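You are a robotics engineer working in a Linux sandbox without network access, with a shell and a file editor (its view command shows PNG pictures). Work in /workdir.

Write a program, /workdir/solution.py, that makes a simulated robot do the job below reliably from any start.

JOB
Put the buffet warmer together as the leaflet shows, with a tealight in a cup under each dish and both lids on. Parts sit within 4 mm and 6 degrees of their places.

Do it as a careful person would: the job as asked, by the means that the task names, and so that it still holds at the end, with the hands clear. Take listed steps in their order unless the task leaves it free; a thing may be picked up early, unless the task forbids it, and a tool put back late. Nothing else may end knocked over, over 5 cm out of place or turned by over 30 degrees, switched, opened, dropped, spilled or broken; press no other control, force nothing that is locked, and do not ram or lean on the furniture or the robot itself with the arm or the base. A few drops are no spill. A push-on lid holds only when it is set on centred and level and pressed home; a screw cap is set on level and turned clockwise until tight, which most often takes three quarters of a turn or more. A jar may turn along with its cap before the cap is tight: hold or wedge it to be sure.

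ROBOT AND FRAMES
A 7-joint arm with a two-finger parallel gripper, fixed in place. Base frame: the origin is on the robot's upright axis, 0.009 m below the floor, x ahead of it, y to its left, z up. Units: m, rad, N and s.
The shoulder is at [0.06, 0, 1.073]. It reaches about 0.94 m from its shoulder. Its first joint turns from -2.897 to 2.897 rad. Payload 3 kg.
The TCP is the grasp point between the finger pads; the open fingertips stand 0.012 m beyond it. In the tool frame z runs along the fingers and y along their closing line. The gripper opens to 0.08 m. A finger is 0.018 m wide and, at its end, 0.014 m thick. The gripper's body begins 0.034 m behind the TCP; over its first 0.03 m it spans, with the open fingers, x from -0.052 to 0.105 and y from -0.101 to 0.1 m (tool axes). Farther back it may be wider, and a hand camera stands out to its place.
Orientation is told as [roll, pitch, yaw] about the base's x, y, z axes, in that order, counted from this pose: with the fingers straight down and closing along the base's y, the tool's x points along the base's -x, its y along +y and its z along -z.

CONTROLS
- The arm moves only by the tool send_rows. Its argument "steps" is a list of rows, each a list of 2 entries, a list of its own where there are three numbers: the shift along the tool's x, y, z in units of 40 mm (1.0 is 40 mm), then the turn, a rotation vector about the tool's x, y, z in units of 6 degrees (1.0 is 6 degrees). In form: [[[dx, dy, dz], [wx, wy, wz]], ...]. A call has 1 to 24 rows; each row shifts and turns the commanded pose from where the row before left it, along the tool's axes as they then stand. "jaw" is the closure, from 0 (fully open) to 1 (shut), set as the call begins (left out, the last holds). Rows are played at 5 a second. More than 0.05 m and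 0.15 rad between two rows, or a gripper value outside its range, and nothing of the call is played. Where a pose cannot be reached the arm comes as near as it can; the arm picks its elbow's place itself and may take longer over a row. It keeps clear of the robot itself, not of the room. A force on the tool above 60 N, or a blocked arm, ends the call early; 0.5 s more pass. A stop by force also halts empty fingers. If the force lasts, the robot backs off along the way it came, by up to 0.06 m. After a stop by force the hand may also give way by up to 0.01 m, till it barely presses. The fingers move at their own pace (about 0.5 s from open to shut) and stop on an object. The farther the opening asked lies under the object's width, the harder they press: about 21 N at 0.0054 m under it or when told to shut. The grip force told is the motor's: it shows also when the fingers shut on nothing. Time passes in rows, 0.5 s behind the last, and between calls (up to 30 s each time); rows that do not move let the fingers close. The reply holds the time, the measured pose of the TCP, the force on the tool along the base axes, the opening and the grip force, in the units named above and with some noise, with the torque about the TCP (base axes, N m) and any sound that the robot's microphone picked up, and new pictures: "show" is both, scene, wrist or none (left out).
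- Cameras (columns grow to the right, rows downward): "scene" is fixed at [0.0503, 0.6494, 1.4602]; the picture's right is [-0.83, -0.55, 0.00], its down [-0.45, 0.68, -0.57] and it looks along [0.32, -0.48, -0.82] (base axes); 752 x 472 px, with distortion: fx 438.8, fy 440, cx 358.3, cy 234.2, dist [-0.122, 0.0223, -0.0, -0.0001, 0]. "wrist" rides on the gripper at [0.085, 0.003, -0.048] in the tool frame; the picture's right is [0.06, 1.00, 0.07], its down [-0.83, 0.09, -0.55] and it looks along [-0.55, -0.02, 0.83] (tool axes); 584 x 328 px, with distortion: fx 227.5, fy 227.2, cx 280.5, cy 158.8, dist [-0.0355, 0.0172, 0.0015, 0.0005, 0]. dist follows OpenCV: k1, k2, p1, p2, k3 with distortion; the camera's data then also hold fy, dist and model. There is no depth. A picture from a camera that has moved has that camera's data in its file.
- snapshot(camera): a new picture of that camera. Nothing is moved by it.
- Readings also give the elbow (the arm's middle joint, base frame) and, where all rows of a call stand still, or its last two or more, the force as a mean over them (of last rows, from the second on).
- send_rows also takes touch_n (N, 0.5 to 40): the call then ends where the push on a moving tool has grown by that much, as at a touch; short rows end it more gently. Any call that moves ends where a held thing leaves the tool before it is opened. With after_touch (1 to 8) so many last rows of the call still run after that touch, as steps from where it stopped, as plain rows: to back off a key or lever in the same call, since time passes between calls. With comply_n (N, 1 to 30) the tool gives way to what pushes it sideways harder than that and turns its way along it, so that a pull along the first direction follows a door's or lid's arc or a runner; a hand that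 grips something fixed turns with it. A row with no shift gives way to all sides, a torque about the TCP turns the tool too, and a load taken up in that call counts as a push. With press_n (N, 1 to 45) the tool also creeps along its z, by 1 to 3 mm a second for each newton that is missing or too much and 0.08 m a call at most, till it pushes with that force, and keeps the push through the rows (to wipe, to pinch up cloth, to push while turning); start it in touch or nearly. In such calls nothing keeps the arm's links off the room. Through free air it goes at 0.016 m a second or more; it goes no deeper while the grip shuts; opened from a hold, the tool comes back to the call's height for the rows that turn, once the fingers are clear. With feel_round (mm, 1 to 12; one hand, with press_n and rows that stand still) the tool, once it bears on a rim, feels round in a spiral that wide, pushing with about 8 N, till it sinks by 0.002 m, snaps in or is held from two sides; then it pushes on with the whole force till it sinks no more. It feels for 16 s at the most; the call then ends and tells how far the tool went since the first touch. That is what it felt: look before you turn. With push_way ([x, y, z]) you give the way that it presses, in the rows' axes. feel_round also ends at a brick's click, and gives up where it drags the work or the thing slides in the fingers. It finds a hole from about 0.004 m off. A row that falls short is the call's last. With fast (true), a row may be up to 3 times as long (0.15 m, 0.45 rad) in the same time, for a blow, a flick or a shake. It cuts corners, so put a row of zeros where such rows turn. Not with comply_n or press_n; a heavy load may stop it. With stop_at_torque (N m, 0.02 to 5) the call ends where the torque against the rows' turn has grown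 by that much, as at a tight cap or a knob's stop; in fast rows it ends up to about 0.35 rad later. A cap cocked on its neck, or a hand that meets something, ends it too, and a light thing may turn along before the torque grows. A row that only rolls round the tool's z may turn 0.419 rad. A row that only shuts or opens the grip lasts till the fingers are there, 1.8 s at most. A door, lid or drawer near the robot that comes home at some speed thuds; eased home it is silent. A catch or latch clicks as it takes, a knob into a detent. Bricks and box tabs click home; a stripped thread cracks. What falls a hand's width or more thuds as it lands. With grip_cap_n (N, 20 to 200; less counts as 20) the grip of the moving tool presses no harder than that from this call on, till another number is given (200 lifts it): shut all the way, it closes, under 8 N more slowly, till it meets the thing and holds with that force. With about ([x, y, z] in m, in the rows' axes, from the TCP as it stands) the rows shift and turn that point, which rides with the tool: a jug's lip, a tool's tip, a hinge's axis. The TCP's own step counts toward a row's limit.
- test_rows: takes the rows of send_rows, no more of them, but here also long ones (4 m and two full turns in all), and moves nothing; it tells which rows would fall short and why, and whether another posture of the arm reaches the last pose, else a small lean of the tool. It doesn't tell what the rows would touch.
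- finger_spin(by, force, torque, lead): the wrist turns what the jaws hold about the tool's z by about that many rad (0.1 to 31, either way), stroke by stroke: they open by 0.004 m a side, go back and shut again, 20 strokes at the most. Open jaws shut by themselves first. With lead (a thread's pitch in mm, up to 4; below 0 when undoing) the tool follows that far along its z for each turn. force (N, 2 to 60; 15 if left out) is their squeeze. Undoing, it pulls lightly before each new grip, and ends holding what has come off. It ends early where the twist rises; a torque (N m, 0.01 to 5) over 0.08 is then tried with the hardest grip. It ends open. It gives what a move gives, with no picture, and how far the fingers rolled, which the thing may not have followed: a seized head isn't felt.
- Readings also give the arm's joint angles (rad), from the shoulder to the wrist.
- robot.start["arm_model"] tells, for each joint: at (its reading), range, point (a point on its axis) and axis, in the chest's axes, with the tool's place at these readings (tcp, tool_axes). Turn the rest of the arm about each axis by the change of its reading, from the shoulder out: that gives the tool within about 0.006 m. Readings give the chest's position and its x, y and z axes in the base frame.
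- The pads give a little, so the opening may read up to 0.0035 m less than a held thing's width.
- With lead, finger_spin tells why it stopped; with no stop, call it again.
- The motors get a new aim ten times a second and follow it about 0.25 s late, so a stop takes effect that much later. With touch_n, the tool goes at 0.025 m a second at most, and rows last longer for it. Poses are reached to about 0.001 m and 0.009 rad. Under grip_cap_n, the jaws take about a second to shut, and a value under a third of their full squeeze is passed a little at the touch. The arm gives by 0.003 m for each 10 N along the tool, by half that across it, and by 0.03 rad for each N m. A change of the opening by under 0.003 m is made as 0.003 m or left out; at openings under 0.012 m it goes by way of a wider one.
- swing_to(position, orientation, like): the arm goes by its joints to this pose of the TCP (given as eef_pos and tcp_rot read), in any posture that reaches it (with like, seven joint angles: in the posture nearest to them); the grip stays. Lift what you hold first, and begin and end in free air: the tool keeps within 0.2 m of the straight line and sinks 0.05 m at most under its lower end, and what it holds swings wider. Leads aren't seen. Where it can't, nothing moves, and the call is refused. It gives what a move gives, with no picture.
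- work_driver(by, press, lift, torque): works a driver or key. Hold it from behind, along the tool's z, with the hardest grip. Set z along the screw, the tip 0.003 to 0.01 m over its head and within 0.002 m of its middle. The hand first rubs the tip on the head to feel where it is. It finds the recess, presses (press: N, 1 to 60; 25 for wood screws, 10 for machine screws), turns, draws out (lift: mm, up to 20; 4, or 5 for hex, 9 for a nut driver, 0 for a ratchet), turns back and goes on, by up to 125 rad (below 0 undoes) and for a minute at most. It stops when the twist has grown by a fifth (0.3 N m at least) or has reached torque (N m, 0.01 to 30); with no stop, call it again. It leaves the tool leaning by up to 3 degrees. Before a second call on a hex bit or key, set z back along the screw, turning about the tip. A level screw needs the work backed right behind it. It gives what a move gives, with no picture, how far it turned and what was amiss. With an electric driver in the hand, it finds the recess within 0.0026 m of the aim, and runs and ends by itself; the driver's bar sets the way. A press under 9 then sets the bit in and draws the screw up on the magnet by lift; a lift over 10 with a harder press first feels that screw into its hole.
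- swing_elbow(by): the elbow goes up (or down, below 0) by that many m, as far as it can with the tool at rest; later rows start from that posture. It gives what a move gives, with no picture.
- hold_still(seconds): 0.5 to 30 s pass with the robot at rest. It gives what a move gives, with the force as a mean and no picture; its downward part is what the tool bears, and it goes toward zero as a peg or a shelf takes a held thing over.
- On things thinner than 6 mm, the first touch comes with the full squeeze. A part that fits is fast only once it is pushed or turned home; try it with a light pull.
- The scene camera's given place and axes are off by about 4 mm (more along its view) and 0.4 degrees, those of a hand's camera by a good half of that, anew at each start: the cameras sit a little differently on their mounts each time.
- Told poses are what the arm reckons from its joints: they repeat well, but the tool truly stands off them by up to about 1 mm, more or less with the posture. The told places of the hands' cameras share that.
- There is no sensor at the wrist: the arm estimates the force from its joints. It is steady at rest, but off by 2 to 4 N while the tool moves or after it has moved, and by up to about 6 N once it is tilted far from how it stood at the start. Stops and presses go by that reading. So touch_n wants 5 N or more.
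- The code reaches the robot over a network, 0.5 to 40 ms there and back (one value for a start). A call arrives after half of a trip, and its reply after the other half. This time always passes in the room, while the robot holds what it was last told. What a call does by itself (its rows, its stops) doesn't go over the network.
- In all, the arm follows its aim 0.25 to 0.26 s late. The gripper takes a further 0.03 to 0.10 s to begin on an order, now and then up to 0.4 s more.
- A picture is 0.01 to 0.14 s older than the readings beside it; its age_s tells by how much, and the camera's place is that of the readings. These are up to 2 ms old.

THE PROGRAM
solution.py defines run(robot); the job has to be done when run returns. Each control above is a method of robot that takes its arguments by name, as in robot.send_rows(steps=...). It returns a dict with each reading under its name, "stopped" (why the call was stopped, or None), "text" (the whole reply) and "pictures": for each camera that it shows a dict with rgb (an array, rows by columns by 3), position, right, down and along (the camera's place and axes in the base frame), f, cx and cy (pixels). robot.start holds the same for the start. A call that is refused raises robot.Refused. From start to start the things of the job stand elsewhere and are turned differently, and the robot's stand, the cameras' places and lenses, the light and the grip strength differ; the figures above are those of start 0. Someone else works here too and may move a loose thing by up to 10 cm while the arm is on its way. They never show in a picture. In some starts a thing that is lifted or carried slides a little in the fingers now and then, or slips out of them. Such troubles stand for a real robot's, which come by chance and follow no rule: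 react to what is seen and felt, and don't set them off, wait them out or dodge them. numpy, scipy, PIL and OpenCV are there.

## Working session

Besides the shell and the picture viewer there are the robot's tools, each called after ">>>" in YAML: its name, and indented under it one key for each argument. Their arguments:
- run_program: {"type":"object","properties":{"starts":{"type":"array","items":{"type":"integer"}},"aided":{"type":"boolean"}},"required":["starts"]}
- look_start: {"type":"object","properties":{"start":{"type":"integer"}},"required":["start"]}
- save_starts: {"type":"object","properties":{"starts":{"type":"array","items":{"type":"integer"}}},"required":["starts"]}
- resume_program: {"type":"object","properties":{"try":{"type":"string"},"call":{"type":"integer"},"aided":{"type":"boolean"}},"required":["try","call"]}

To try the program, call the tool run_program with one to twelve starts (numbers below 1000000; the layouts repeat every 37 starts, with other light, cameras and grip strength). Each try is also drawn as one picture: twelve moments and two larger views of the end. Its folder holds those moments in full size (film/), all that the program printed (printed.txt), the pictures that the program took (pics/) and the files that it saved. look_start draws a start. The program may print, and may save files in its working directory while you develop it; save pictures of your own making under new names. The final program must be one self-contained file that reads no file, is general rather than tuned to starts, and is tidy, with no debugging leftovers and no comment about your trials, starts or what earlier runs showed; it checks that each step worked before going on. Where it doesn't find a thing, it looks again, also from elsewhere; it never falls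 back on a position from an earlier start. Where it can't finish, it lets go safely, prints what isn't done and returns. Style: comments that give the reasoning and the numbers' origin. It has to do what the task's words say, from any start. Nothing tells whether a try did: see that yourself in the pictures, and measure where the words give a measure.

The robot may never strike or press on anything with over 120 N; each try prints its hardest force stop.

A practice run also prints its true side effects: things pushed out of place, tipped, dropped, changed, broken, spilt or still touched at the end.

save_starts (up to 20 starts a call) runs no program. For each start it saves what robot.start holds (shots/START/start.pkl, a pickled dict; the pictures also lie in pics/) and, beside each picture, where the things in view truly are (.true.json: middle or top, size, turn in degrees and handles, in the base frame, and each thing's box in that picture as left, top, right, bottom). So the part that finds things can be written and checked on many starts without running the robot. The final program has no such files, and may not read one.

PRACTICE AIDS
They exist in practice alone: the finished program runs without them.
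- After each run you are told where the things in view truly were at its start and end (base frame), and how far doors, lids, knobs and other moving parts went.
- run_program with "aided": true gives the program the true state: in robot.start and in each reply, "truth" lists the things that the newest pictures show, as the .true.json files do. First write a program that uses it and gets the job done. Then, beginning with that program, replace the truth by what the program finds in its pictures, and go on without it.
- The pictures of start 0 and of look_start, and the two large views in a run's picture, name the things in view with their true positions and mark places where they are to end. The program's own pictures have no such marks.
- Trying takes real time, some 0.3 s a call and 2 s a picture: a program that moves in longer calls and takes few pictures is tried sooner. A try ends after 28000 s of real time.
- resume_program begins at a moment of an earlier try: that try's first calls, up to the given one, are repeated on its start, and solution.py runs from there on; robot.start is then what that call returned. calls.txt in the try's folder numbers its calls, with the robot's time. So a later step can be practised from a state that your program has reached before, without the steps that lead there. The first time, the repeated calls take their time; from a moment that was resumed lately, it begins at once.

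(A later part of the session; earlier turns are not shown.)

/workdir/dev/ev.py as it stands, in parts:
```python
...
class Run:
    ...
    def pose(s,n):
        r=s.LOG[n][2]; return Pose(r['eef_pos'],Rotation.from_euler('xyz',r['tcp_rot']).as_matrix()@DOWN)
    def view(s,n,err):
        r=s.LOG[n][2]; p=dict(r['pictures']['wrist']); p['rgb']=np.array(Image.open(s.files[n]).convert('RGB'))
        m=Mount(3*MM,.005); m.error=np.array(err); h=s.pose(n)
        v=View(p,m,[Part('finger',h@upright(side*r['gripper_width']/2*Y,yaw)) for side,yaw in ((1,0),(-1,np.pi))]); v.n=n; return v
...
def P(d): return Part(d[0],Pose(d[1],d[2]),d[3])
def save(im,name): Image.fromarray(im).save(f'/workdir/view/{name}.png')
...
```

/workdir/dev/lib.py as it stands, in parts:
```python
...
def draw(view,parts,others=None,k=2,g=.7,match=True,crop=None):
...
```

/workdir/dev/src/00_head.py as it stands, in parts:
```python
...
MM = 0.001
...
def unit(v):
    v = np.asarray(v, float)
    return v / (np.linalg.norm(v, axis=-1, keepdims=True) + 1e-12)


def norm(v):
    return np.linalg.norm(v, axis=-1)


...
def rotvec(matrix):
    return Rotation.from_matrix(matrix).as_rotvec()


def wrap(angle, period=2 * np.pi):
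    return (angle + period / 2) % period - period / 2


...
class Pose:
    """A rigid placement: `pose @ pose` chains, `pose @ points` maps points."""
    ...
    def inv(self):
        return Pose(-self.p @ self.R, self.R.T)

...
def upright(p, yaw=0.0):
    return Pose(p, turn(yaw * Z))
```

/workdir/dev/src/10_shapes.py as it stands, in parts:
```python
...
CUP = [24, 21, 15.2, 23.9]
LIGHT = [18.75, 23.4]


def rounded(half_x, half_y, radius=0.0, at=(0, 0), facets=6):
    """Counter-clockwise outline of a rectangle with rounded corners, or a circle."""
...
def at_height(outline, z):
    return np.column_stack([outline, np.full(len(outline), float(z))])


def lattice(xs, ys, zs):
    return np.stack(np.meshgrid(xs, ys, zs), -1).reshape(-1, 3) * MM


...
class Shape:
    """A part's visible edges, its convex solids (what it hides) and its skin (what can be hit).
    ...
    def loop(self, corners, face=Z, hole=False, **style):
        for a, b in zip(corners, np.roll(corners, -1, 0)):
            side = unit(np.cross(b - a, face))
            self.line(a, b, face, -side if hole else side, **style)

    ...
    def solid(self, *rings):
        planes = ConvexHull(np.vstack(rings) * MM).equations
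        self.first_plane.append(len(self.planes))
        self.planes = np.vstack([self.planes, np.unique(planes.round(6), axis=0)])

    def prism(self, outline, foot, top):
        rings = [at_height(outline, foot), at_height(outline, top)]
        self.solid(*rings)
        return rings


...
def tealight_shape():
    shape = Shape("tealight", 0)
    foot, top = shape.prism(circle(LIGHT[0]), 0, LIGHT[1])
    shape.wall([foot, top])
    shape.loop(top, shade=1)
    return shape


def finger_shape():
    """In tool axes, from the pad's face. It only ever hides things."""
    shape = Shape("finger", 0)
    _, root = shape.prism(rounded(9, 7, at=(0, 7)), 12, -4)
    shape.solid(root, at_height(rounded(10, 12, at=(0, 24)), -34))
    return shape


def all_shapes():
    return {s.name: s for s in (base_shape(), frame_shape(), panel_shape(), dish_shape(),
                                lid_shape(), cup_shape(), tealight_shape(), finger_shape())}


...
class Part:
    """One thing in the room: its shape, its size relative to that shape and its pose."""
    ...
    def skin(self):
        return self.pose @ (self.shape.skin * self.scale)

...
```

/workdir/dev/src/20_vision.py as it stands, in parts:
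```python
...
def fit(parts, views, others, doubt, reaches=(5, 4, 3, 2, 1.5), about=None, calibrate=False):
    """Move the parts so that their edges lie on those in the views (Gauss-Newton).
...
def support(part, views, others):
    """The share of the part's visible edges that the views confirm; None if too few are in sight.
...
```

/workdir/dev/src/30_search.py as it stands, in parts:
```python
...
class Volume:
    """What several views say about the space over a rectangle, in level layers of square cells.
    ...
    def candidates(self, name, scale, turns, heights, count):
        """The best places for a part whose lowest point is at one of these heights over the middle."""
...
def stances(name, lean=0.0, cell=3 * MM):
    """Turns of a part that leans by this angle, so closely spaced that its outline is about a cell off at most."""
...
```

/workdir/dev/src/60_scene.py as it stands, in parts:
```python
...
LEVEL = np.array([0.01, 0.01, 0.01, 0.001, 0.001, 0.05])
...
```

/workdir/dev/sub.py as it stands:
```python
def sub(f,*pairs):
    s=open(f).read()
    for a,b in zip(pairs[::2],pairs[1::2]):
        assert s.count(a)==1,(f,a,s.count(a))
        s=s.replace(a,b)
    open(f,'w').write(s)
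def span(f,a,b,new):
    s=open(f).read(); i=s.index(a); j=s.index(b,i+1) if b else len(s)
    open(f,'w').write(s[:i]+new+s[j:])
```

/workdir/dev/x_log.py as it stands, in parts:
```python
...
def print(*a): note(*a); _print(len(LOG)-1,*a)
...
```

>>> run_program:
  starts: [1,3,4,6,7,8,9,11,12,13,18,19]
  aided: true

```text
start 1: the program ran to its end; ended at 1019 s after 623 calls; force stops 0; side effects: none; picture: runs/014_start1/film.png
truly, at the start (base frame, m): warmer base middle [0.422, 0.577, 0.751], turned -42.0 degrees; top frame middle [0.31, 0.436, 0.753], turned -35.0 degrees; side panel middle [0.621, 0.392, 0.798], turned 150.0 degrees; burner cup middle [0.532, 0.308, 0.754], turned 34.0 degrees; tealight middle [0.59, 0.34, 0.758], turned 152.0 degrees; small steel dish middle [0.097, 0.783, 0.771], turned 6.0 degrees; small steel lid middle [0.005, 0.664, 0.763], turned 156.0 degrees; side panel middle [0.658, 0.408, 0.798], turned 163.0 degrees; burner cup middle [0.61, 0.236, 0.754], turned 130.0 degrees; tealight middle [0.634, 0.297, 0.758], turned 45.0 degrees; small steel dish middle [0.215, 0.708, 0.771], turned 157.0 degrees; small steel lid middle [0.091, 0.577, 0.763], turned -38.0 degrees
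truly, at the end (base frame, m): warmer base middle [0.422, 0.578, 0.751], turned -42.0 degrees; top frame middle [0.423, 0.578, 0.855], turned -43.0 degrees; side panel middle [0.337, 0.656, 0.799], turned -132.0 degrees; burner cup middle [0.463, 0.541, 0.755], turned 48.0 degrees; tealight middle [0.382, 0.613, 0.762], turned 164.0 degrees; small steel dish middle [0.463, 0.543, 0.822], turned -42.0 degrees; small steel lid middle [0.383, 0.614, 0.856], turned 137.0 degrees; side panel middle [0.509, 0.5, 0.799], turned -132.0 degrees; burner cup middle [0.383, 0.613, 0.755], turned 148.0 degrees; tealight middle [0.464, 0.542, 0.762], turned 21.0 degrees; small steel dish middle [0.383, 0.615, 0.822], turned -42.0 degrees; small steel lid middle [0.465, 0.543, 0.856], turned -43.0 degrees; buffet warmer leaflet middle [0.667, 0.694, 0.871], turned -50.0 degrees; slotted board middle [0.597, 0.35, 0.75], turned -30.0 degrees
404 Setback: the frame does not go into its seat.
620 The buffet warmer is complete.
623 c 1,-0,z17 2,-0,z17|t 1,-1,z24 1,1,z24|p 1,1,z63 1,0,z63|f 1,1,z122|d -0,1,z87 1,1,z87|l 1,1,z123 1,3,z123

start 3: the program ran to its end; ended at 829 s after 473 calls; force stops 0; side effects: none; picture: runs/014_start3/film.png
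truly, at the start (base frame, m): warmer base middle [0.526, 0.47, 0.754], turned -67.0 degrees; top frame middle [0.399, 0.34, 0.756], turned -57.0 degrees; side panel middle [0.678, 0.23, 0.803], turned 152.0 degrees; burner cup middle [0.516, 0.196, 0.757], turned -142.0 degrees; tealight middle [0.575, 0.224, 0.761], turned 144.0 degrees; small steel dish middle [0.233, 0.768, 0.774], turned 52.0 degrees; small steel lid middle [0.125, 0.668, 0.766], turned -169.0 degrees; side panel middle [0.706, 0.269, 0.803], turned 129.0 degrees; burner cup middle [0.641, 0.059, 0.749], turned -51.0 degrees; tealight middle [0.765, 0.16, 0.753], turned -16.0 degrees; small steel dish middle [0.35, 0.685, 0.774], turned 140.0 degrees; small steel lid middle [0.236, 0.583, 0.766], turned 144.0 degrees; slotted board middle [0.628, 0.206, 0.753], turned -51.0 degrees
truly, at the end (base frame, m): warmer base middle [0.526, 0.47, 0.754], turned -67.0 degrees; top frame middle [0.526, 0.47, 0.863], turned -67.0 degrees; side panel middle [0.573, 0.358, 0.804], turned -157.0 degrees; burner cup middle [0.503, 0.523, 0.758], turned -93.0 degrees; small steel dish middle [0.547, 0.419, 0.829], turned -67.0 degrees; small steel lid middle [0.505, 0.522, 0.864], turned 114.0 degrees; side panel middle [0.479, 0.583, 0.804], turned -157.0 degrees; burner cup middle [0.548, 0.417, 0.758], turned 30.0 degrees; small steel dish middle [0.504, 0.522, 0.829], turned -67.0 degrees; small steel lid middle [0.547, 0.42, 0.864], turned 113.0 degrees; buffet warmer leaflet middle [0.8, 0.58, 0.874], turned -56.0 degrees; serving board middle [0.236, 0.676, 0.745], turned -42.0 degrees; slotted board middle [0.629, 0.207, 0.753], turned -51.0 degrees
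40 Setback: the hand met something on its way to the cup.
64 Setback: the hand met something on its way to the cup.
470 The buffet warmer is complete.
473 c -1,-0,z17 1,-0,z17|t -1,0,z25 1,0,z25|p -0,-0,z63 -1,1,z63|f 0,0,z122|d -2,-1,z88 0,0,z88|l 1,1,z123 -3,-0,z123

start 4: the program ran to its end; ended at 823 s after 466 calls; force stops 0; side effects: none; picture: runs/014_start4/film.png
truly, at the start (base frame, m): warmer base middle [0.556, 0.573, 0.754], turned -49.0 degrees; top frame middle [0.428, 0.445, 0.755], turned -57.0 degrees; side panel middle [0.711, 0.361, 0.801], turned 129.0 degrees; burner cup middle [0.826, 0.278, 0.748], turned 6.0 degrees; tealight middle [0.666, 0.362, 0.76], turned 150.0 degrees; small steel dish middle [0.153, 0.737, 0.773], turned 169.0 degrees; small steel lid middle [0.263, 0.632, 0.765], turned 140.0 degrees; side panel middle [0.749, 0.392, 0.801], turned 129.0 degrees; burner cup middle [0.584, 0.305, 0.756], turned 98.0 degrees; tealight middle [0.712, 0.188, 0.752], turned 72.0 degrees; small steel dish middle [0.283, 0.815, 0.773], turned 51.0 degrees; small steel lid middle [0.384, 0.722, 0.765], turned -51.0 degrees; serving board middle [0.289, 0.73, 0.744], turned -51.0 degrees
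truly, at the end (base frame, m): warmer base middle [0.556, 0.573, 0.754], turned -49.0 degrees; top frame middle [0.556, 0.574, 0.86], turned -49.0 degrees; side panel middle [0.478, 0.663, 0.802], turned -139.0 degrees; small steel dish middle [0.519, 0.615, 0.826], turned 131.0 degrees; small steel lid middle [0.52, 0.614, 0.861], turned 131.0 degrees; side panel middle [0.634, 0.482, 0.802], turned -139.0 degrees; small steel dish middle [0.592, 0.531, 0.826], turned -49.0 degrees; small steel lid middle [0.594, 0.531, 0.861], turned -48.0 degrees; buffet warmer leaflet middle [0.756, 0.747, 0.873], turned -66.0 degrees; slotted board middle [0.673, 0.33, 0.752], turned -51.0 degrees; serving board middle [0.289, 0.73, 0.744], turned -51.0 degrees
141 Setback: the tealight has been moved.
463 The buffet warmer is complete.
466 c 1,-0,z17 0,0,z17|t 0,0,z26 1,-1,z26|p 0,0,z63 0,-1,z63|f -1,1,z123|d -0,-0,z88 -0,-0,z88|l 1,-0,z124 1,1,z124

start 6: the program ran to its end; ended at 884 s after 519 calls; force stops 0; side effects: none; picture: runs/014_start6/film.png
truly, at the start (base frame, m): warmer base middle [0.49, 0.44, 0.755], turned -41.0 degrees; top frame middle [0.346, 0.361, 0.757], turned -40.0 degrees; side panel middle [0.614, 0.217, 0.801], turned 114.0 degrees; burner cup middle [0.492, 0.199, 0.757], turned 36.0 degrees; tealight middle [0.547, 0.185, 0.761], turned -113.0 degrees; small steel dish middle [0.248, 0.816, 0.774], turned 83.0 degrees; small steel lid middle [0.084, 0.65, 0.765], turned 87.0 degrees; side panel middle [0.674, 0.243, 0.801], turned 124.0 degrees; burner cup middle [0.649, 0.099, 0.75], turned 47.0 degrees; tealight middle [0.718, 0.139, 0.754], turned 166.0 degrees; small steel dish middle [0.317, 0.661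, 0.774], turned 68.0 degrees; small steel lid middle [0.174, 0.539, 0.765], turned 125.0 degrees; serving board middle [0.205, 0.65, 0.746], turned -52.0 degrees
truly, at the end (base frame, m): warmer base middle [0.49, 0.44, 0.755], turned -41.0 degrees; top frame middle [0.49, 0.44, 0.858], turned -41.0 degrees; side panel middle [0.577, 0.363, 0.802], turned -131.0 degrees; small steel dish middle [0.448, 0.475, 0.825], turned 139.0 degrees; small steel lid middle [0.531, 0.405, 0.859], turned -42.0 degrees; side panel middle [0.403, 0.515, 0.802], turned -131.0 degrees; small steel dish middle [0.53, 0.405, 0.825], turned -42.0 degrees; small steel lid middle [0.448, 0.475, 0.859], turned 139.0 degrees; slotted board middle [0.588, 0.199, 0.754], turned -56.0 degrees; buffet warmer leaflet middle [0.714, 0.642, 0.875], turned -53.0 degrees
40 Setback: the hand met something on its way to the cup.
470 Setback: the part slipped out of the fingers.
516 The buffet warmer is complete.
519 c 1,-0,z17 1,1,z17|t 1,2,z25 0,0,z25|p 1,-1,z64 0,-0,z64|f 0,0,z123|d -1,-1,z88 -1,-0,z88|l 0,0,z124 -1,-1,z124

start 7: the program ran to its end; ended at 700 s after 397 calls; force stops 0; side effects: none; picture: runs/014_start7/film.png
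truly, at the start (base frame, m): warmer base middle [0.617, 0.385, 0.761], turned -50.0 degrees; top frame middle [0.475, 0.269, 0.763], turned -50.0 degrees; side panel middle [0.769, 0.179, 0.807], turned -88.0 degrees; burner cup middle [0.643, 0.147, 0.764], turned 81.0 degrees; tealight middle [0.705, 0.189, 0.767], turned -43.0 degrees; small steel dish middle [0.421, 0.707, 0.78], turned 37.0 degrees; small steel lid middle [0.484, 0.577, 0.772], turned 104.0 degrees; side panel middle [0.805, 0.233, 0.807], turned 134.0 degrees; burner cup middle [0.728, 0.09, 0.764], turned 8.0 degrees; tealight middle [0.805, 0.048, 0.76], turned 160.0 degrees; small steel dish middle [0.279, 0.635, 0.78], turned -98.0 degrees; small steel lid middle [0.364, 0.497, 0.772], turned 147.0 degrees
truly, at the end (base frame, m): warmer base middle [0.617, 0.385, 0.761], turned -50.0 degrees; top frame middle [0.617, 0.385, 0.863], turned -50.0 degrees; side panel middle [0.543, 0.473, 0.808], turned -140.0 degrees; small steel dish middle [0.653, 0.343, 0.831], turned -50.0 degrees; small steel lid middle [0.653, 0.343, 0.864], turned 130.0 degrees; side panel middle [0.692, 0.299, 0.808], turned -140.0 degrees; small steel dish middle [0.583, 0.425, 0.831], turned -50.0 degrees; small steel lid middle [0.584, 0.426, 0.864], turned 130.0 degrees; slotted board middle [0.737, 0.153, 0.76], turned -49.0 degrees; buffet warmer leaflet middle [0.894, 0.514, 0.881], turned -46.0 degrees; serving board middle [0.389, 0.593, 0.752], turned -48.0 degrees
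394 The buffet warmer is complete.
397 c -1,-0,z17 -0,1,z17|t -1,-0,z25 1,0,z25|p -1,-0,z63 -0,2,z63|f 0,0,z122|d 2,1,z88 1,-0,z88|l 2,1,z123 1,1,z123

start 8: the program ran to its end; ended at 802 s after 475 calls; force stops 0; side effects: none; picture: runs/014_start8/film.png
truly, at the start (base frame, m): warmer base middle [0.453, 0.59, 0.75], turned -33.0 degrees; top frame middle [0.331, 0.456, 0.751], turned -49.0 degrees; side panel middle [0.603, 0.409, 0.795], turned 142.0 degrees; burner cup middle [0.648, 0.22, 0.745], turned -99.0 degrees; tealight middle [0.516, 0.304, 0.756], turned -153.0 degrees; small steel dish middle [0.177, 0.805, 0.769], turned -127.0 degrees; small steel lid middle [0.283, 0.666, 0.761], turned -65.0 degrees; side panel middle [0.623, 0.457, 0.795], turned 147.0 degrees; burner cup middle [0.729, 0.333, 0.745], turned -117.0 degrees; tealight middle [0.588, 0.286, 0.756], turned -156.0 degrees; small steel dish middle [0.043, 0.723, 0.769], turned 83.0 degrees; small steel lid middle [0.146, 0.622, 0.761], turned -58.0 degrees; slotted board middle [0.568, 0.363, 0.749], turned -34.0 degrees
truly, at the end (base frame, m): warmer base middle [0.453, 0.59, 0.75], turned -33.0 degrees; top frame middle [0.454, 0.589, 0.851], turned -33.0 degrees; side panel middle [0.548, 0.528, 0.796], turned -123.0 degrees; small steel dish middle [0.497, 0.56, 0.819], turned 147.0 degrees; small steel lid middle [0.497, 0.56, 0.852], turned -34.0 degrees; side panel middle [0.36, 0.653, 0.796], turned -123.0 degrees; small steel dish middle [0.409, 0.619, 0.819], turned -33.0 degrees; small steel lid middle [0.408, 0.619, 0.852], turned -33.0 degrees; buffet warmer leaflet middle [0.685, 0.743, 0.87], turned -46.0 degrees; slotted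 board middle [0.568, 0.363, 0.749], turned -34.0 degrees; serving board middle [0.142, 0.72, 0.742], turned -51.0 degrees
472 The buffet warmer is complete.
475 c 0,0,z16 -0,-0,z16|t 0,0,z25 -1,0,z25|p 1,-0,z63 1,2,z63t1|f 1,-0,z122|d 1,-1,z88 0,0,z88|l 1,-1,z123 -1,-0,z123

start 9: the program ran to its end; ended at 856 s after 501 calls; force stops 0; side effects: none; picture: runs/014_start9/film.png
truly, at the start (base frame, m): warmer base middle [0.567, 0.477, 0.75], turned -49.0 degrees; top frame middle [0.435, 0.37, 0.752], turned 124.0 degrees; side panel middle [0.724, 0.281, 0.798], turned 133.0 degrees; burner cup middle [0.577, 0.235, 0.752], turned 41.0 degrees; tealight middle [0.682, 0.085, 0.749], turned 30.0 degrees; small steel dish middle [0.236, 0.55, 0.769], turned 71.0 degrees; small steel lid middle [0.145, 0.682, 0.761], turned -171.0 degrees; side panel middle [0.748, 0.314, 0.798], turned 133.0 degrees; burner cup middle [0.661, 0.16, 0.752], turned 144.0 degrees; tealight middle [0.634, 0.267, 0.756], turned 79.0 degrees; small steel dish middle [0.364, 0.65, 0.769], turned -21.0 degrees; small steel lid middle [0.267, 0.769, 0.761], turned 103.0 degrees; serving board middle [0.274, 0.66, 0.741], turned -57.0 degrees
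truly, at the end (base frame, m): warmer base middle [0.567, 0.477, 0.75], turned -49.0 degrees; top frame middle [0.567, 0.477, 0.855], turned 131.0 degrees; side panel middle [0.643, 0.387, 0.798], turned -139.0 degrees; small steel dish middle [0.531, 0.519, 0.822], turned -49.0 degrees; small steel lid middle [0.603, 0.434, 0.857], turned 131.0 degrees; side panel middle [0.49, 0.567, 0.798], turned -139.0 degrees; small steel dish middle [0.603, 0.433, 0.822], turned -49.0 degrees; small steel lid middle [0.531, 0.519, 0.857], turned 130.0 degrees; buffet warmer leaflet middle [0.838, 0.563, 0.87], turned -61.0 degrees; serving board middle [0.274, 0.66, 0.741], turned -57.0 degrees; slotted board middle [0.678, 0.248, 0.749], turned -47.0 degrees
33 Setback: the cup has been moved.
498 The buffet warmer is complete.
501 c 1,0,z17 -0,0,z17|t 1,0,z25 -0,0,z25|p -0,-2,z63 -0,1,z63|f 0,0,z122|d -0,0,z88 2,-2,z88|l 1,-1,z124 -0,0,z124

start 11: the program ran to its end; ended at 1216 s after 543 calls; force stops 0; side effects: none; picture: runs/014_start11/film.png
truly, at the start (base frame, m): warmer base middle [0.455, 0.475, 0.755], turned -44.0 degrees; top frame middle [0.326, 0.357, 0.756], turned 146.0 degrees; side panel middle [0.616, 0.298, 0.803], turned 138.0 degrees; burner cup middle [0.481, 0.235, 0.757], turned -78.0 degrees; tealight middle [0.588, 0.268, 0.761], turned -121.0 degrees; small steel dish middle [0.109, 0.715, 0.775], turned -135.0 degrees; small steel lid middle [0.12, 0.514, 0.766], turned -49.0 degrees; side panel middle [0.656, 0.347, 0.803], turned -36.0 degrees; burner cup middle [0.721, 0.229, 0.749], turned -170.0 degrees; tealight middle [0.61, 0.135, 0.753], turned -21.0 degrees; small steel dish middle [-0.011,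 0.633, 0.775], turned 103.0 degrees; small steel lid middle [0.244, 0.642, 0.766], turned 142.0 degrees; slotted board middle [0.583, 0.262, 0.753], turned -42.0 degrees
truly, at the end (base frame, m): warmer base middle [0.455, 0.475, 0.755], turned -44.0 degrees; top frame middle [0.326, 0.357, 0.756], turned 146.0 degrees; side panel middle [0.613, 0.295, 0.803], turned 138.0 degrees; burner cup middle [0.495, 0.436, 0.758], turned -62.0 degrees; tealight middle [0.496, 0.436, 0.766], turned -81.0 degrees; small steel dish middle [0.109, 0.715, 0.775], turned -135.0 degrees; small steel lid middle [0.12, 0.514, 0.766], turned -49.0 degrees; side panel middle [0.699, 0.427, 0.743], turned -50.0 degrees; burner cup middle [0.414, 0.515, 0.758], turned 149.0 degrees; tealight middle [0.414, 0.515, 0.766], turned 19.0 degrees; small steel dish middle [-0.011, 0.633, 0.775], turned 103.0 degrees; small steel lid middle [0.244, 0.642, 0.766], turned 142.0 degrees; slotted board middle [0.583, 0.262, 0.753], turned -42.0 degrees; buffet warmer leaflet middle [0.58, 0.743, 0.874], turned -24.0 degrees
146 Setback: the hand met something.
204 Setback: the part slipped out of the fingers.
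238 Setback: a panel has not been found.
271 Setback: a panel has not been found.
305 Setback: a panel has not been found.
339 Setback: a panel has not been found.
372 Setback: a panel has not been found.
406 Setback: a panel has not been found.
439 Setback: a panel has not been found.
473 Setback: a panel has not been found.
507 Setback: a panel has not been found.
540 Setback: a panel has not been found.
540 Stopped, because there were too many setbacks. Not done: 2 x panel, 1 x frame, 2 x dish, 2 x lid.
543 c -0,-0,z16 -1,0,z16|t 0,0,z24 -1,0,z24|p 118,-20,z62t4 89,135,z1t90|f -11,-174,z14|d -359,-68,z33 -389,-210,z33|l -212,-205,z24 -212,-26,z24

start 12: the program ran to its end; ended at 918 s after 507 calls; force stops 0; side effects: none; picture: runs/014_start12/film.png
truly, at the start (base frame, m): warmer base middle [0.555, 0.519, 0.763], turned -55.0 degrees; top frame middle [0.421, 0.387, 0.764], turned -57.0 degrees; side panel middle [0.703, 0.296, 0.811], turned 130.0 degrees; burner cup middle [0.545, 0.253, 0.765], turned -169.0 degrees; tealight middle [0.635, 0.278, 0.769], turned 105.0 degrees; small steel dish middle [0.373, 0.709, 0.782], turned 43.0 degrees; small steel lid middle [0.154, 0.667, 0.774], turned 25.0 degrees; side panel middle [0.715, 0.337, 0.811], turned 118.0 degrees; burner cup middle [0.691, 0.123, 0.757], turned 167.0 degrees; tealight middle [0.609, 0.179, 0.769], turned 154.0 degrees; small steel dish middle [0.282, 0.59, 0.782], turned 138.0 degrees; small steel lid middle [0.247, 0.776, 0.774], turned 140.0 degrees; serving board middle [0.268, 0.693, 0.753], turned -35.0 degrees
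truly, at the end (base frame, m): warmer base middle [0.555, 0.519, 0.763], turned -55.0 degrees; top frame middle [0.557, 0.519, 0.87], turned -55.0 degrees; side panel middle [0.485, 0.617, 0.812], turned -145.0 degrees; small steel dish middle [0.59, 0.473, 0.836], turned -55.0 degrees; small steel lid middle [0.591, 0.474, 0.872], turned -54.0 degrees; small steel dish middle [0.525, 0.565, 0.836], turned 126.0 degrees; small steel lid middle [0.525, 0.565, 0.872], turned 126.0 degrees; buffet warmer leaflet middle [0.752, 0.626, 0.882], turned -46.0 degrees; serving board middle [0.268, 0.693, 0.753], turned -35.0 degrees; slotted board middle [0.665, 0.264, 0.761], turned -50.0 degrees
40 Setback: the hand met something on its way to the cup.
101 Setback: the hand met something on its way to the cup.
123 Setback: the hand met something on its way to the cup.
504 The buffet warmer is complete.
507 c 0,0,z17 1,0,z17|t 0,-1,z25 0,0,z25|p 0,-1,z64 1,1,z64|f 1,2,z122|d 1,2,z88 2,2,z88|l 1,4,z124 2,2,z124

start 13: the program ran to its end; ended at 858 s after 484 calls; force stops 0; side effects: none; picture: runs/014_start13/film.png
truly, at the start (base frame, m): warmer base middle [0.551, 0.543, 0.754], turned -44.0 degrees; top frame middle [0.427, 0.441, 0.755], turned -47.0 degrees; side panel middle [0.691, 0.3, 0.8], turned -93.0 degrees; burner cup middle [0.552, 0.263, 0.756], turned 122.0 degrees; tealight middle [0.604, 0.207, 0.76], turned 16.0 degrees; small steel dish middle [0.29, 0.811, 0.772], turned 131.0 degrees; small steel lid middle [0.185, 0.719, 0.764], turned -139.0 degrees; side panel middle [0.746, 0.323, 0.8], turned 122.0 degrees; burner cup middle [0.686, 0.139, 0.748], turned -96.0 degrees; tealight middle [0.651, 0.293, 0.76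], turned -3.0 degrees; small steel dish middle [0.385, 0.717, 0.772], turned -170.0 degrees; small steel lid middle [0.274, 0.631, 0.764], turned -46.0 degrees; slotted board middle [0.649, 0.278, 0.752], turned -62.0 degrees
truly, at the end (base frame, m): warmer base middle [0.55, 0.542, 0.754], turned -44.0 degrees; top frame middle [0.55, 0.541, 0.855], turned -44.0 degrees; side panel middle [0.632, 0.462, 0.801], turned -134.0 degrees; burner cup middle [0.589, 0.506, 0.757], turned 143.0 degrees; tealight middle [0.512, 0.579, 0.764], turned 55.0 degrees; small steel dish middle [0.511, 0.577, 0.824], turned 136.0 degrees; small steel lid middle [0.59, 0.504, 0.857], turned 136.0 degrees; side panel middle [0.468, 0.622, 0.801], turned -134.0 degrees; burner cup middle [0.512, 0.58, 0.757], turned -45.0 degrees; tealight middle [0.588, 0.506, 0.764], turned 16.0 degrees; small steel dish middle [0.59, 0.503, 0.824], turned 136.0 degrees; small steel lid middle [0.512, 0.577, 0.857], turned -44.0 degrees; buffet warmer leaflet middle [0.769, 0.678, 0.874], turned -57.0 degrees; slotted board middle [0.649, 0.278, 0.752], turned -62.0 degrees
68 Setback: the cup has been moved.
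481 The buffet warmer is complete.
484 c -0,1,z17 -0,1,z17|t 1,0,z24 -1,1,z24|p -0,-1,z64 0,1,z64|f 1,-1,z121|d 1,-2,z88 2,-0,z88|l 2,0,z123 2,-1,z123

start 18: the program ran to its end; ended at 790 s after 437 calls; force stops 0; side effects: none; picture: runs/014_start18/film.png
truly, at the start (base frame, m): warmer base middle [0.511, 0.477, 0.745], turned -46.0 degrees; top frame middle [0.403, 0.345, 0.747], turned -45.0 degrees; side panel middle [0.679, 0.249, 0.792], turned 118.0 degrees; burner cup middle [0.797, 0.194, 0.74], turned -168.0 degrees; tealight middle [0.592, 0.295, 0.749], turned 52.0 degrees; small steel dish middle [0.243, 0.768, 0.764], turned 143.0 degrees; small steel lid middle [0.341, 0.647, 0.756], turned -79.0 degrees; side panel middle [0.734, 0.288, 0.792], turned 103.0 degrees; burner cup middle [0.637, 0.22, 0.748], turned 146.0 degrees; tealight middle [0.71, 0.151, 0.748], turned -33.0 degrees; small steel dish middle [0.254, 0.528, 0.764], turned 52.0 degrees; small steel lid middle [0.158, 0.648, 0.756], turned -83.0 degrees; slotted board middle [0.659, 0.235, 0.744], turned -49.0 degrees
truly, at the end (base frame, m): warmer base middle [0.511, 0.477, 0.745], turned -46.0 degrees; top frame middle [0.511, 0.477, 0.849], turned -46.0 degrees; side panel middle [0.43, 0.562, 0.793], turned -136.0 degrees; small steel dish middle [0.474, 0.516, 0.817], turned 134.0 degrees; small steel lid middle [0.549, 0.438, 0.851], turned -46.0 degrees; side panel middle [0.593, 0.393, 0.793], turned 44.0 degrees; small steel dish middle [0.549, 0.438, 0.817], turned -46.0 degrees; small steel lid middle [0.474, 0.517, 0.851], turned -46.0 degrees; buffet warmer leaflet middle [0.719, 0.656, 0.865], turned -48.0 degrees; slotted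 board middle [0.659, 0.235, 0.744], turned -49.0 degrees; serving board middle [0.254, 0.649, 0.736], turned -44.0 degrees
281 Setback: the dish has been moved.
418 Setback: the lid does not sit right.
434 The buffet warmer is complete.
437 c -0,0,z18 1,0,z18|t 0,-0,z25 1,-1,z25|p -0,1,z63 0,1,z63|f 0,0,z122|d 1,0,z88 -0,0,z88|l -0,0,z124 0,1,z124

start 19: the program ran to its end; ended at 909 s after 505 calls; force stops 0; side effects: none; picture: runs/014_start19/film.png
truly, at the start (base frame, m): warmer base middle [0.586, 0.429, 0.75], turned -56.0 degrees; top frame middle [0.451, 0.314, 0.752], turned -45.0 degrees; side panel middle [0.744, 0.202, 0.796], turned 132.0 degrees; burner cup middle [0.571, 0.18, 0.751], turned -87.0 degrees; tealight middle [0.822, 0.141, 0.749], turned -18.0 degrees; small steel dish middle [0.207, 0.694, 0.769], turned 115.0 degrees; small steel lid middle [0.345, 0.718, 0.761], turned 115.0 degrees; side panel middle [0.765, 0.212, 0.796], turned 131.0 degrees; burner cup middle [0.682, 0.052, 0.752], turned 0.0 degrees; tealight middle [0.747, 0.089, 0.753], turned -21.0 degrees; small steel dish middle [0.437, 0.584, 0.769], turned 105.0 degrees; small steel lid middle [0.288, 0.529, 0.761], turned -152.0 degrees
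truly, at the end (base frame, m): warmer base middle [0.586, 0.428, 0.75], turned -56.0 degrees; top frame middle [0.588, 0.428, 0.851], turned -56.0 degrees; side panel middle [0.651, 0.334, 0.797], turned -146.0 degrees; burner cup middle [0.556, 0.472, 0.754], turned 23.0 degrees; tealight middle [0.615, 0.384, 0.761], turned -14.0 degrees; small steel dish middle [0.557, 0.471, 0.82], turned 124.0 degrees; small steel lid middle [0.558, 0.471, 0.853], turned 124.0 degrees; side panel middle [0.522, 0.522, 0.797], turned -146.0 degrees; burner cup middle [0.616, 0.384, 0.754], turned 71.0 degrees; tealight middle [0.556, 0.472, 0.761], turned 38.0 degrees; small steel dish middle [0.617, 0.384, 0.82], turned 125.0 degrees; small steel lid middle [0.618, 0.384, 0.853], turned 124.0 degrees; buffet warmer leaflet middle [0.822, 0.506, 0.87], turned -55.0 degrees; slotted board middle [0.696, 0.169, 0.749], turned -51.0 degrees
116 Setback: the part slipped out of the fingers.
136 Setback: the tealight has been moved.
257 Setback: the panel has slid too far to be carried.
502 The buffet warmer is complete.
505 c -0,-0,z17 0,0,z17|t -0,-1,z25 -0,-0,z25|p 1,1,z63 0,-0,z63|f 1,2,z121|d 1,0,z88 1,1,z88|l 2,1,z123 1,2,z123
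```

```bash
cd /workdir; n(){ awk -v a=$2 -v b=$3 '$1>=a && $1<=b' runs/014_start$1/notes.txt | sed 's/the force on the tool changed by as much as was ask.*\[0\./touch [0./' | cut -c1-170; }; n 11 141 146; n 11 193 204; echo; n 3 34 40; n 6 34 40; n 12 34 40; n 12 95 101; python3 - <<'E'
import pickle,numpy as np
for s,a,b in ((11,143,146),(11,198,205),(6,464,471)):
    LOG,EV=pickle.load(open(f'/workdir/runs/014_start{s}/log.pkl','rb'))
    for n in range(a,b+1):
        nm,k,r=LOG[n]; print(s,n,len(k['steps']),r['clock'],r['eef_pos'],r['contact_force'],r['gripper_width'],(r['stopped'] or '')[:60],[l for l in r['text'].split('\n') if 'hear' in l or 'sound' in l])
E
```

```text
143   held 0.0356 23.9 [ 0.552  0.611 -0.016  2.248  0.363 -0.077 -0.267]
145   in hand tealight 0.94 [0.3, 0.3, -0.6] [-0.1  0.7  0. ] foot [0.6, 0.3, -0.7] 0.0356 err [-1.0, -0.5, 1.5] tilt 0.5/0 before err [-0.3, -0.5, 1.1] tilt 0.2/0
146    send_rows stopped in row 3: the held thing left the tool; the commanded pose is  [0.5822, 0.2654, 0.8493] [0.0, -0.5, 1.3] 0.005
146 Setback: the hand met something.
196 track panel 1 0.80 [0.3, -0.6, 0.0] err [0.5, -0.4, -0.2] tilt 0.2/0
200   held 0.0029 31.1 [ 1.031  0.845 -0.613  1.595  0.576  0.895  0.833]
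202   in hand panel 0.67 [0.6, 0.4, -0.3] [ 0.1 -0.2  0. ] foot [0.4, 0.3, -0.3] 0.0029 err [-0.1, 0.2, 0.1] tilt 0.6/0 before err [0.1, -0.4, -0.2] tilt 0.5/0
204    send_rows stopped in row 6: the held thing left the tool; the commanded pose is  [0.6206, 0.3614, 0.9571] [0.3, -0.6, 1.1] 0.0
204 Setback: the part slipped out of the fingers.

 40    send_rows stopped in row 6: touch [0.6407, 0.0589, 0.7612] [-1.0, -1.4, 0.8] 0.0619
 40 Setback: the hand met something on its way to the cup.
 40    send_rows stopped in row 6: touch [0.7, 1.6, 2.6] 0.059
 40 Setback: the hand met something on its way to the cup.
 40    send_rows stopped in row 6: touch [0.6901, 0.1233, 0.7694] [-0.7, 2.3, 0.0] 0.0619
 40 Setback: the hand met something on its way to the cup.
101    send_rows stopped in row 8: touch [0.5, 1.6, 0.0] 0.0616
101 Setback: the hand met something on its way to the cup.
11 143 6 267.1 [0.5815, 0.2657, 0.7748] [0.4, -0.7, 1.2] 0.0356  []
11 144 6 268.9 [0.582, 0.2657, 0.7992] [0.0, -1.2, 0.4] 0.0356  []
11 145 2 269.8 [0.5819, 0.2658, 0.799] [0.1, -1.1, 0.1] 0.0356  []
11 146 6 271.1 [0.5822, 0.2654, 0.8493] [0.0, -0.5, 1.3] 0.005 stopped in row 3: the held thing left the tool; the commande []
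11 198 2 368.8 [0.657, 0.3468, 0.873] [0.6, 1.2, 3.9] 0.0166  []
11 199 14 372.2 [0.6565, 0.3466, 0.8368] [-1.6, -0.6, 2.6] 0.0166  []
11 200 6 374.1 [0.6565, 0.3466, 0.8369] [-1.6, -0.3, 2.9] 0.0029  []
11 201 6 375.9 [0.6563, 0.347, 0.8621] [0.1, -1.4, -0.5] 0.0029  []
11 202 2 376.8 [0.6563, 0.3469, 0.8619] [-0.1, -1.3, -0.4] 0.0029  []
11 203 5 378.6 [0.6565, 0.3463, 0.9572] [1.3, -1.2, 0.4] 0.0029  []
11 204 17 380.1 [0.6206, 0.3614, 0.9571] [0.3, -0.6, 1.1] 0.0 stopped in row 6: the held thing left the tool; the commande ['heard: thud']
11 205 3 381.2 [0.6207, 0.361, 0.9719] [0.9, -1.3, 0.8] 0.0  []
6 464 2 791.5 [0.0839, 0.6479, 0.7954] [1.4, -1.1, 4.3] 0.0358  []
6 465 7 793.4 [0.0831, 0.649, 0.7787] [0.0, -0.1, -0.3] 0.0358  []
6 466 6 795.3 [0.0829, 0.649, 0.7783] [0.3, 1.3, 1.1] 0.0214  []
6 467 6 797.0 [0.0821, 0.6491, 0.803] [0.9, -1.3, -0.4] 0.0214  []
6 468 2 797.9 [0.0821, 0.6491, 0.8029] [0.7, -1.4, -0.6] 0.0214  []
6 469 6 799.8 [0.0829, 0.6487, 0.928] [0.0, -0.8, -1.1] 0.0211  []
6 470 24 802.5 [0.2811, 0.5405, 0.927] [-1.4, 0.4, 0.0] 0.0 stopped in row 12: the held thing left the tool; the command ['heard: thud']
6 471 4 803.8 [0.2811, 0.5399, 0.9719] [-1.1, 0.7, -0.6] 0.0  []
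```

```bash
cd /workdir/dev; python3 - <<'E'
from ev import *
for run in sorted(glob.glob('/workdir/runs/014_*')):
    R=Run(os.path.basename(run)); T={t['name']:t for l in R.LOG[:24][::-1] for t in l[2].get('truth') or []}
    sc=T['top frame']['size'][0]/.28; B=T['warmer base']; b=upright([*B['centre'][:2],B['foot_top_z'][0]],np.radians(B['yaw']))
    print(run[-7:],*['%s %s y%d'%((np.array(T[n]['size'])/(sc if 'board' in n else 1)*1000).round(),(b.inv()@T[n]['centre']*1000).round(),T[n]['yaw']-B['yaw']) for n in('slotted board','serving board','buffet warmer leaflet')],T['buffet warmer leaflet']['tilt'])
print(sorted(T))
R=Run('014_start11'); e=R.EV[0]
ns=[n for n in R.files if 205<n<216]; ims=[R.view(n,e[5]).rgb for n in ns[:4]]
sc=np.array(Image.open(sorted(glob.glob(R.dir+'/pics/*scene.png'))[-1]).convert('RGB'))
save(np.hstack([np.vstack([np.hstack(ims[:2]),np.hstack(ims[2:])]),cv2.resize(np.array(Image.open(sorted(glob.glob(R.dir+'/film/*'))[-1]).convert('RGB')),(800,656))]),'ev')
E
```

```text
_start1 [170. 250.  24.] [282. -52.  11.] y12 [297. 307.   8.] [-313. -127.    4.] y-2 [420. 193. 265.] [104. 251. 132.] y-8 0
start11 [169. 250.  24.] [240. -64.  11.] y2 [286. 296.   8.] [-329. -113.    4.] y4 [420. 193. 265.] [-96. 280. 132.] y20 0
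start12 [170. 251.  24.] [271. -56.  12.] y5 [276. 286.   8.] [-307. -135.    4.] y20 [420. 193. 265.] [ 25. 223. 133.] y9 0
start13 [169. 249.  24.] [ 255. -123.   11.] y-18 [275. 285.   9.] [-316.  -49.    4.] y-8 [420. 193. 265.] [ 63. 249. 133.] y-13 0
start18 [170. 250.  24.] [277. -62.  12.] y-3 [300. 310.   8.] [-302.  -65.    4.] y2 [420. 193. 265.] [ 16. 274. 133.] y-2 0
start19 [170. 250.  24.] [277. -54.  11.] y5 [276. 286.   9.] [-301.  -92.    4.] y-6 [420. 193. 265.] [ 68. 239. 132.] y1 0
_start3 [170. 250.  24.] [283.  -9.  12.] y16 [274. 284.   8.] [-303. -186.    4.] y25 [420. 193. 265.] [  6. 295. 133.] y11 0
_start4 [170. 250.  24.] [260. -71.  12.] y-2 [262. 272.   8.] [-294.  -99.    4.] y-2 [420. 193. 265.] [ -0. 265. 133.] y-17 0
_start6 [171. 250.  24.] [ 232. -116.   12.] y-15 [309. 320.   8.] [-353.  -28.    4.] y-11 [420. 193. 265.] [ 37. 299. 133.] y-12 0
_start7 [170. 250.  24.] [255. -57.  11.] y1 [297. 308.   9.] [-306.  -41.    3.] y2 [420. 193. 265.] [ 79. 295. 132.] y4 0
_start8 [170. 251.  24.] [ 220. -128.   11.] y-1 [271. 282.   9.] [-332.  -60.    4.] y-18 [420. 193. 265.] [111. 255. 132.] y-13 0
_start9 [170. 250.  24.] [245. -67.  12.] y2 [300. 311.   8.] [-330. -101.    4.] y-8 [420. 193. 265.] [113. 261. 133.] y-12 0
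['buffet warmer leaflet', 'burner cup', 'serving board', 'side panel', 'slotted board', 'small steel dish', 'small steel lid', 'tealight', 'top frame', 'warmer base']
```

View /workdir/view/ev.png

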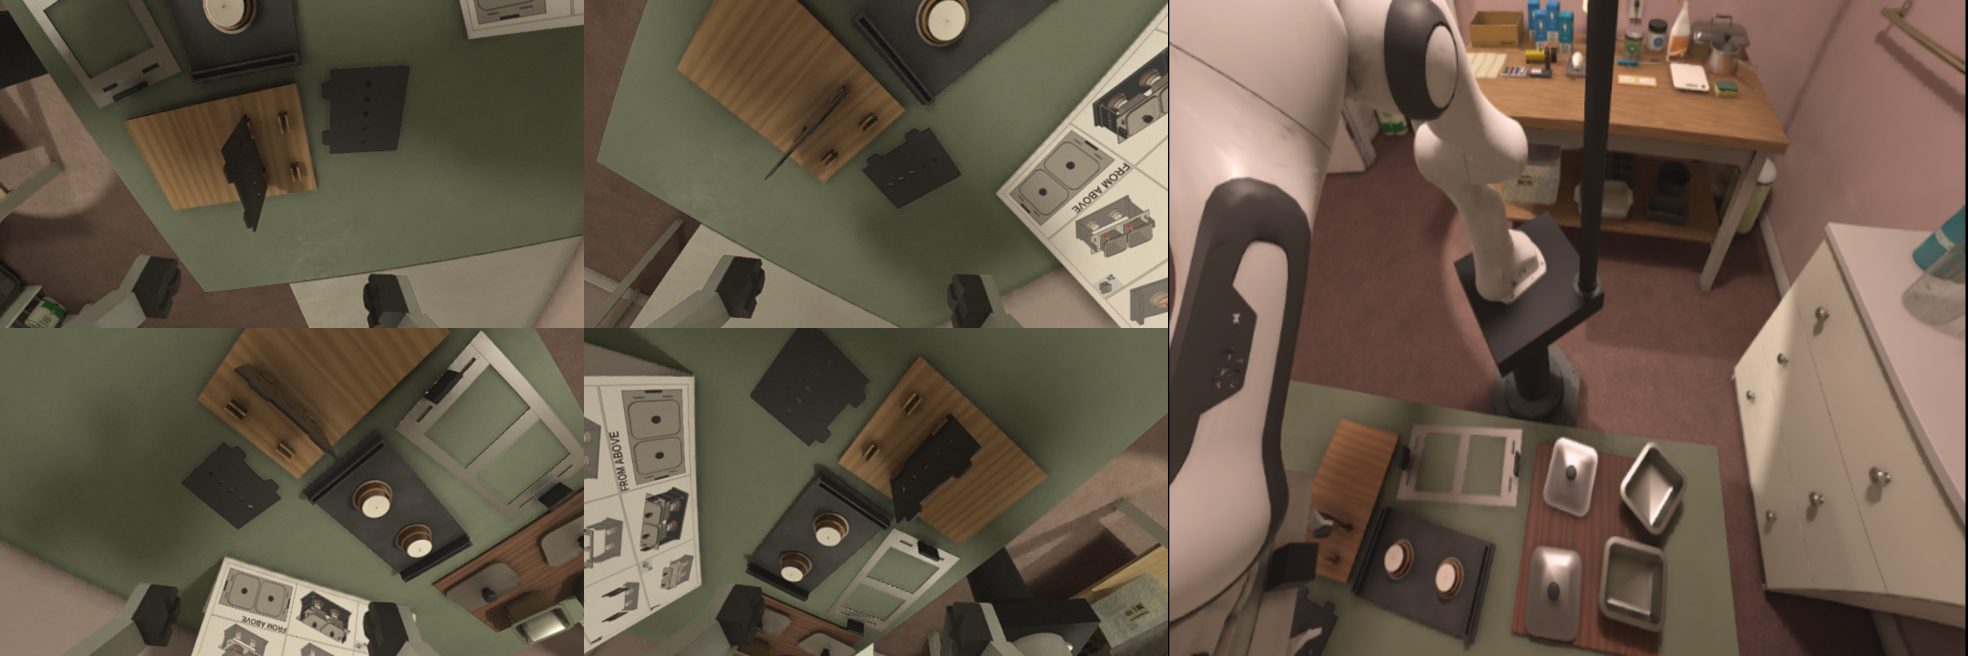

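```bash
cd /workdir/dev; python3 - <<'E'
from sub import *
sub('src/10_shapes.py','''def finger_shape():''','''def board_shape():
    shape = Shape("board", np.pi)
    shape.loop(shape.prism(rounded(*BOARD_HALF[:2]), 0, BOARD_HALF[2])[1], pitch=8.0)
    return shape


def holders_shape():
    """The two slotted blocks that a panel comes in, in that panel's frame. They are only obstacles."""
    shape = Shape("holders", np.pi)
    shape.skin = lattice(np.r_[-48:-20:6, 24:50:6], (-8, 0, 8), (8, 16))
    return shape


def leaflet_shape():
    shape = Shape("leaflet", 2 * np.pi)
    half, back, top = LEAFLET
    corners = np.array([(-half, 0, 0), (half, 0, 0), (half, back, top), (-half, back, top)], float)
    shape.loop(corners, face=unit((0, -top, back)), pitch=12.0)
    shape.skin = lattice(np.linspace(-half, half, 29), 1, 1)[:, None] * [(1, s * back, s * top) for s in np.linspace(0, 1, 21)]
    shape.skin = shape.skin.reshape(-1, 3)
    shape.solid(corners, corners + 3 * Y)
    return shape


def finger_shape():''',"tealight_shape(), finger_shape())}","tealight_shape(), board_shape(),\n                                holders_shape(), leaflet_shape(), finger_shape())}",
"LIGHT = [18.75, 23.4]\n","LIGHT = [18.75, 23.4]\nBOARD_HALF = [85, 125, 8]\nLEAFLET = [210, 136, 264]\n")
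E
cat > t10.py <<'E'
from ev import *
import time
ims=[]
for run in sys.argv[1:]:
    R=Run(run); e=R.EV[0]; ns=sorted(R.files)[1:12]; V=[R.view(n,e[5]) for n in ns]; base=P(e[2]); O=[P(d) for d in e[4]]+[base]
    T={t['name']:t for n in ns for t in R.LOG[n][2]['truth']}
    out=[]
    for name,tn,sc,vol in (('board','slotted board',base.scale,Volume(V,upright(base.pose.p,base.pose.yaw),(0.7,0.35))),('leaflet','buffet warmer leaflet',1,Volume(V,upright(base.pose.p,base.pose.yaw),(0.6,0.6),6*MM))):
        t0=time.time(); t=T[tn]; tp=upright(t['centre'],np.radians(t['yaw']))
        for score,p in vol.candidates(name,sc,stances(name,cell=vol.cell),(0,),2):
            fit([p],V,O,LEVEL*[1,1,.1,1,1,1],(9,7,5,4,3,2)); out.append('%d/%d %s %.0f'%(score*100,(support(p,V,O) or 0)*100,(tp.inv()@p.pose.p*1000).round()[:2],np.degrees(wrap(p.pose.yaw-tp.yaw,np.pi))))
            if name=='leaflet' and not ims: ims=[draw(V[i],[p],O,k=1) for i in (3,4,10)]
        out.append('%.0fs |'%(time.time()-t0))
    print(run[9:],*out)
save(np.hstack(ims),'ev')
E
python3 t10.py 014_start1 014_start3 014_start6 014_start11 014_start12
```

```text
1 45/10 [-265.   93.] 75 44/81 [-304.  -90.] 82 1s | 22/27 [ 277. -168.] 8 22/19 [ 502. -401.] 50 0s |
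3 44/25 [-280.   77.] 74 43/77 [-260. -114.] 90 1s | 13/29 [-197. -302.] -2 13/33 [-240. -573.] -1 0s |
6 50/52 [-258.   37.] -75 47/98 [ 0. -0.] 0 1s | 19/21 [ 176. -328.] 14 17/23 [ 320. -482.] 2 0s |
11 50/13 [-248.   55.] -90 47/62 [-261. -120.] -87 1s | 23/22 [ 530. -324.] -66 23/22 [ 509. -277.] -66 0s |
12 45/36 [-262.  -75.] 83 44/28 [-263. -129.] 88 1s | 16/24 [ 297. -373.] -61 16/25 [ 186. -186.] -58 0s |
```

```bash
cd /workdir/dev; cat > t10b.py <<'E'
from ev import *
ims=[]
for run in sys.argv[1:]:
    R=Run(run); e=R.EV[0]; ns=sorted(R.files)[1:12]; V=[R.view(n,e[5]) for n in ns]; base=P(e[2]); O=[P(d) for d in e[4]]+[base]
    T={t['name']:t for n in ns for t in R.LOG[n][2]['truth']}
    t=T['buffet warmer leaflet']; tp=upright(t['centre'],np.radians(t['yaw'])).at_height(base.pose.p[2])
    p=Part('leaflet',tp@Pose((0,-.0965,0))); s0=support(p,V,O)
    fit([p],V,O,np.array([.01,.01,.003,.1,.001,.05]),(9,7,5,4,3,2)); d=tp.inv()@p.pose; print(s0,support(p,V,O),d.p*1000,np.degrees(rotvec(d.R)))
    if not ims: ims=[draw(V[i],[p],O,k=1) for i in (3,4,10)]
    t=T['slotted board']; tp=upright(t['centre'],np.radians(t['yaw'])).at_height(base.pose.p[2])
    vol=Volume(V,upright(base.pose.p,base.pose.yaw),(0.7,0.35))
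    print('  ',[(k,round(float(s),2)) for k,(s,p) in enumerate(vol.candidates('board',base.scale,stances('board'),(0,.003,.006,.009),40)) if norm(p.pose.p-tp.p)<.012])
save(np.hstack(ims),'ev')
E
python3 t10b.py 014_start1 014_start3 014_start11 014_start12
```

```text
0.36452965121352665 0.7899026057487141 [  0.6984 -93.8346   2.7153] [-0.2251 -0.101  -0.3249]
   [(0, 0.63)]
0.24119801510771252 0.854682549804604 [ -0.4511 -94.0552   2.4169] [ 0.023   0.0806 -0.1476]
   [(0, 0.6)]
0.32793813650632053 0.8594922178641118 [ -0.6164 -95.9515   3.0398] [-1.0143 -0.2365 -0.1558]
   [(0, 0.68)]
0.2946799469668314 0.8387285863154755 [  0.9571 -95.1158   2.5767] [-0.1452 -0.0631  0.2672]
   [(0, 0.54)]
```

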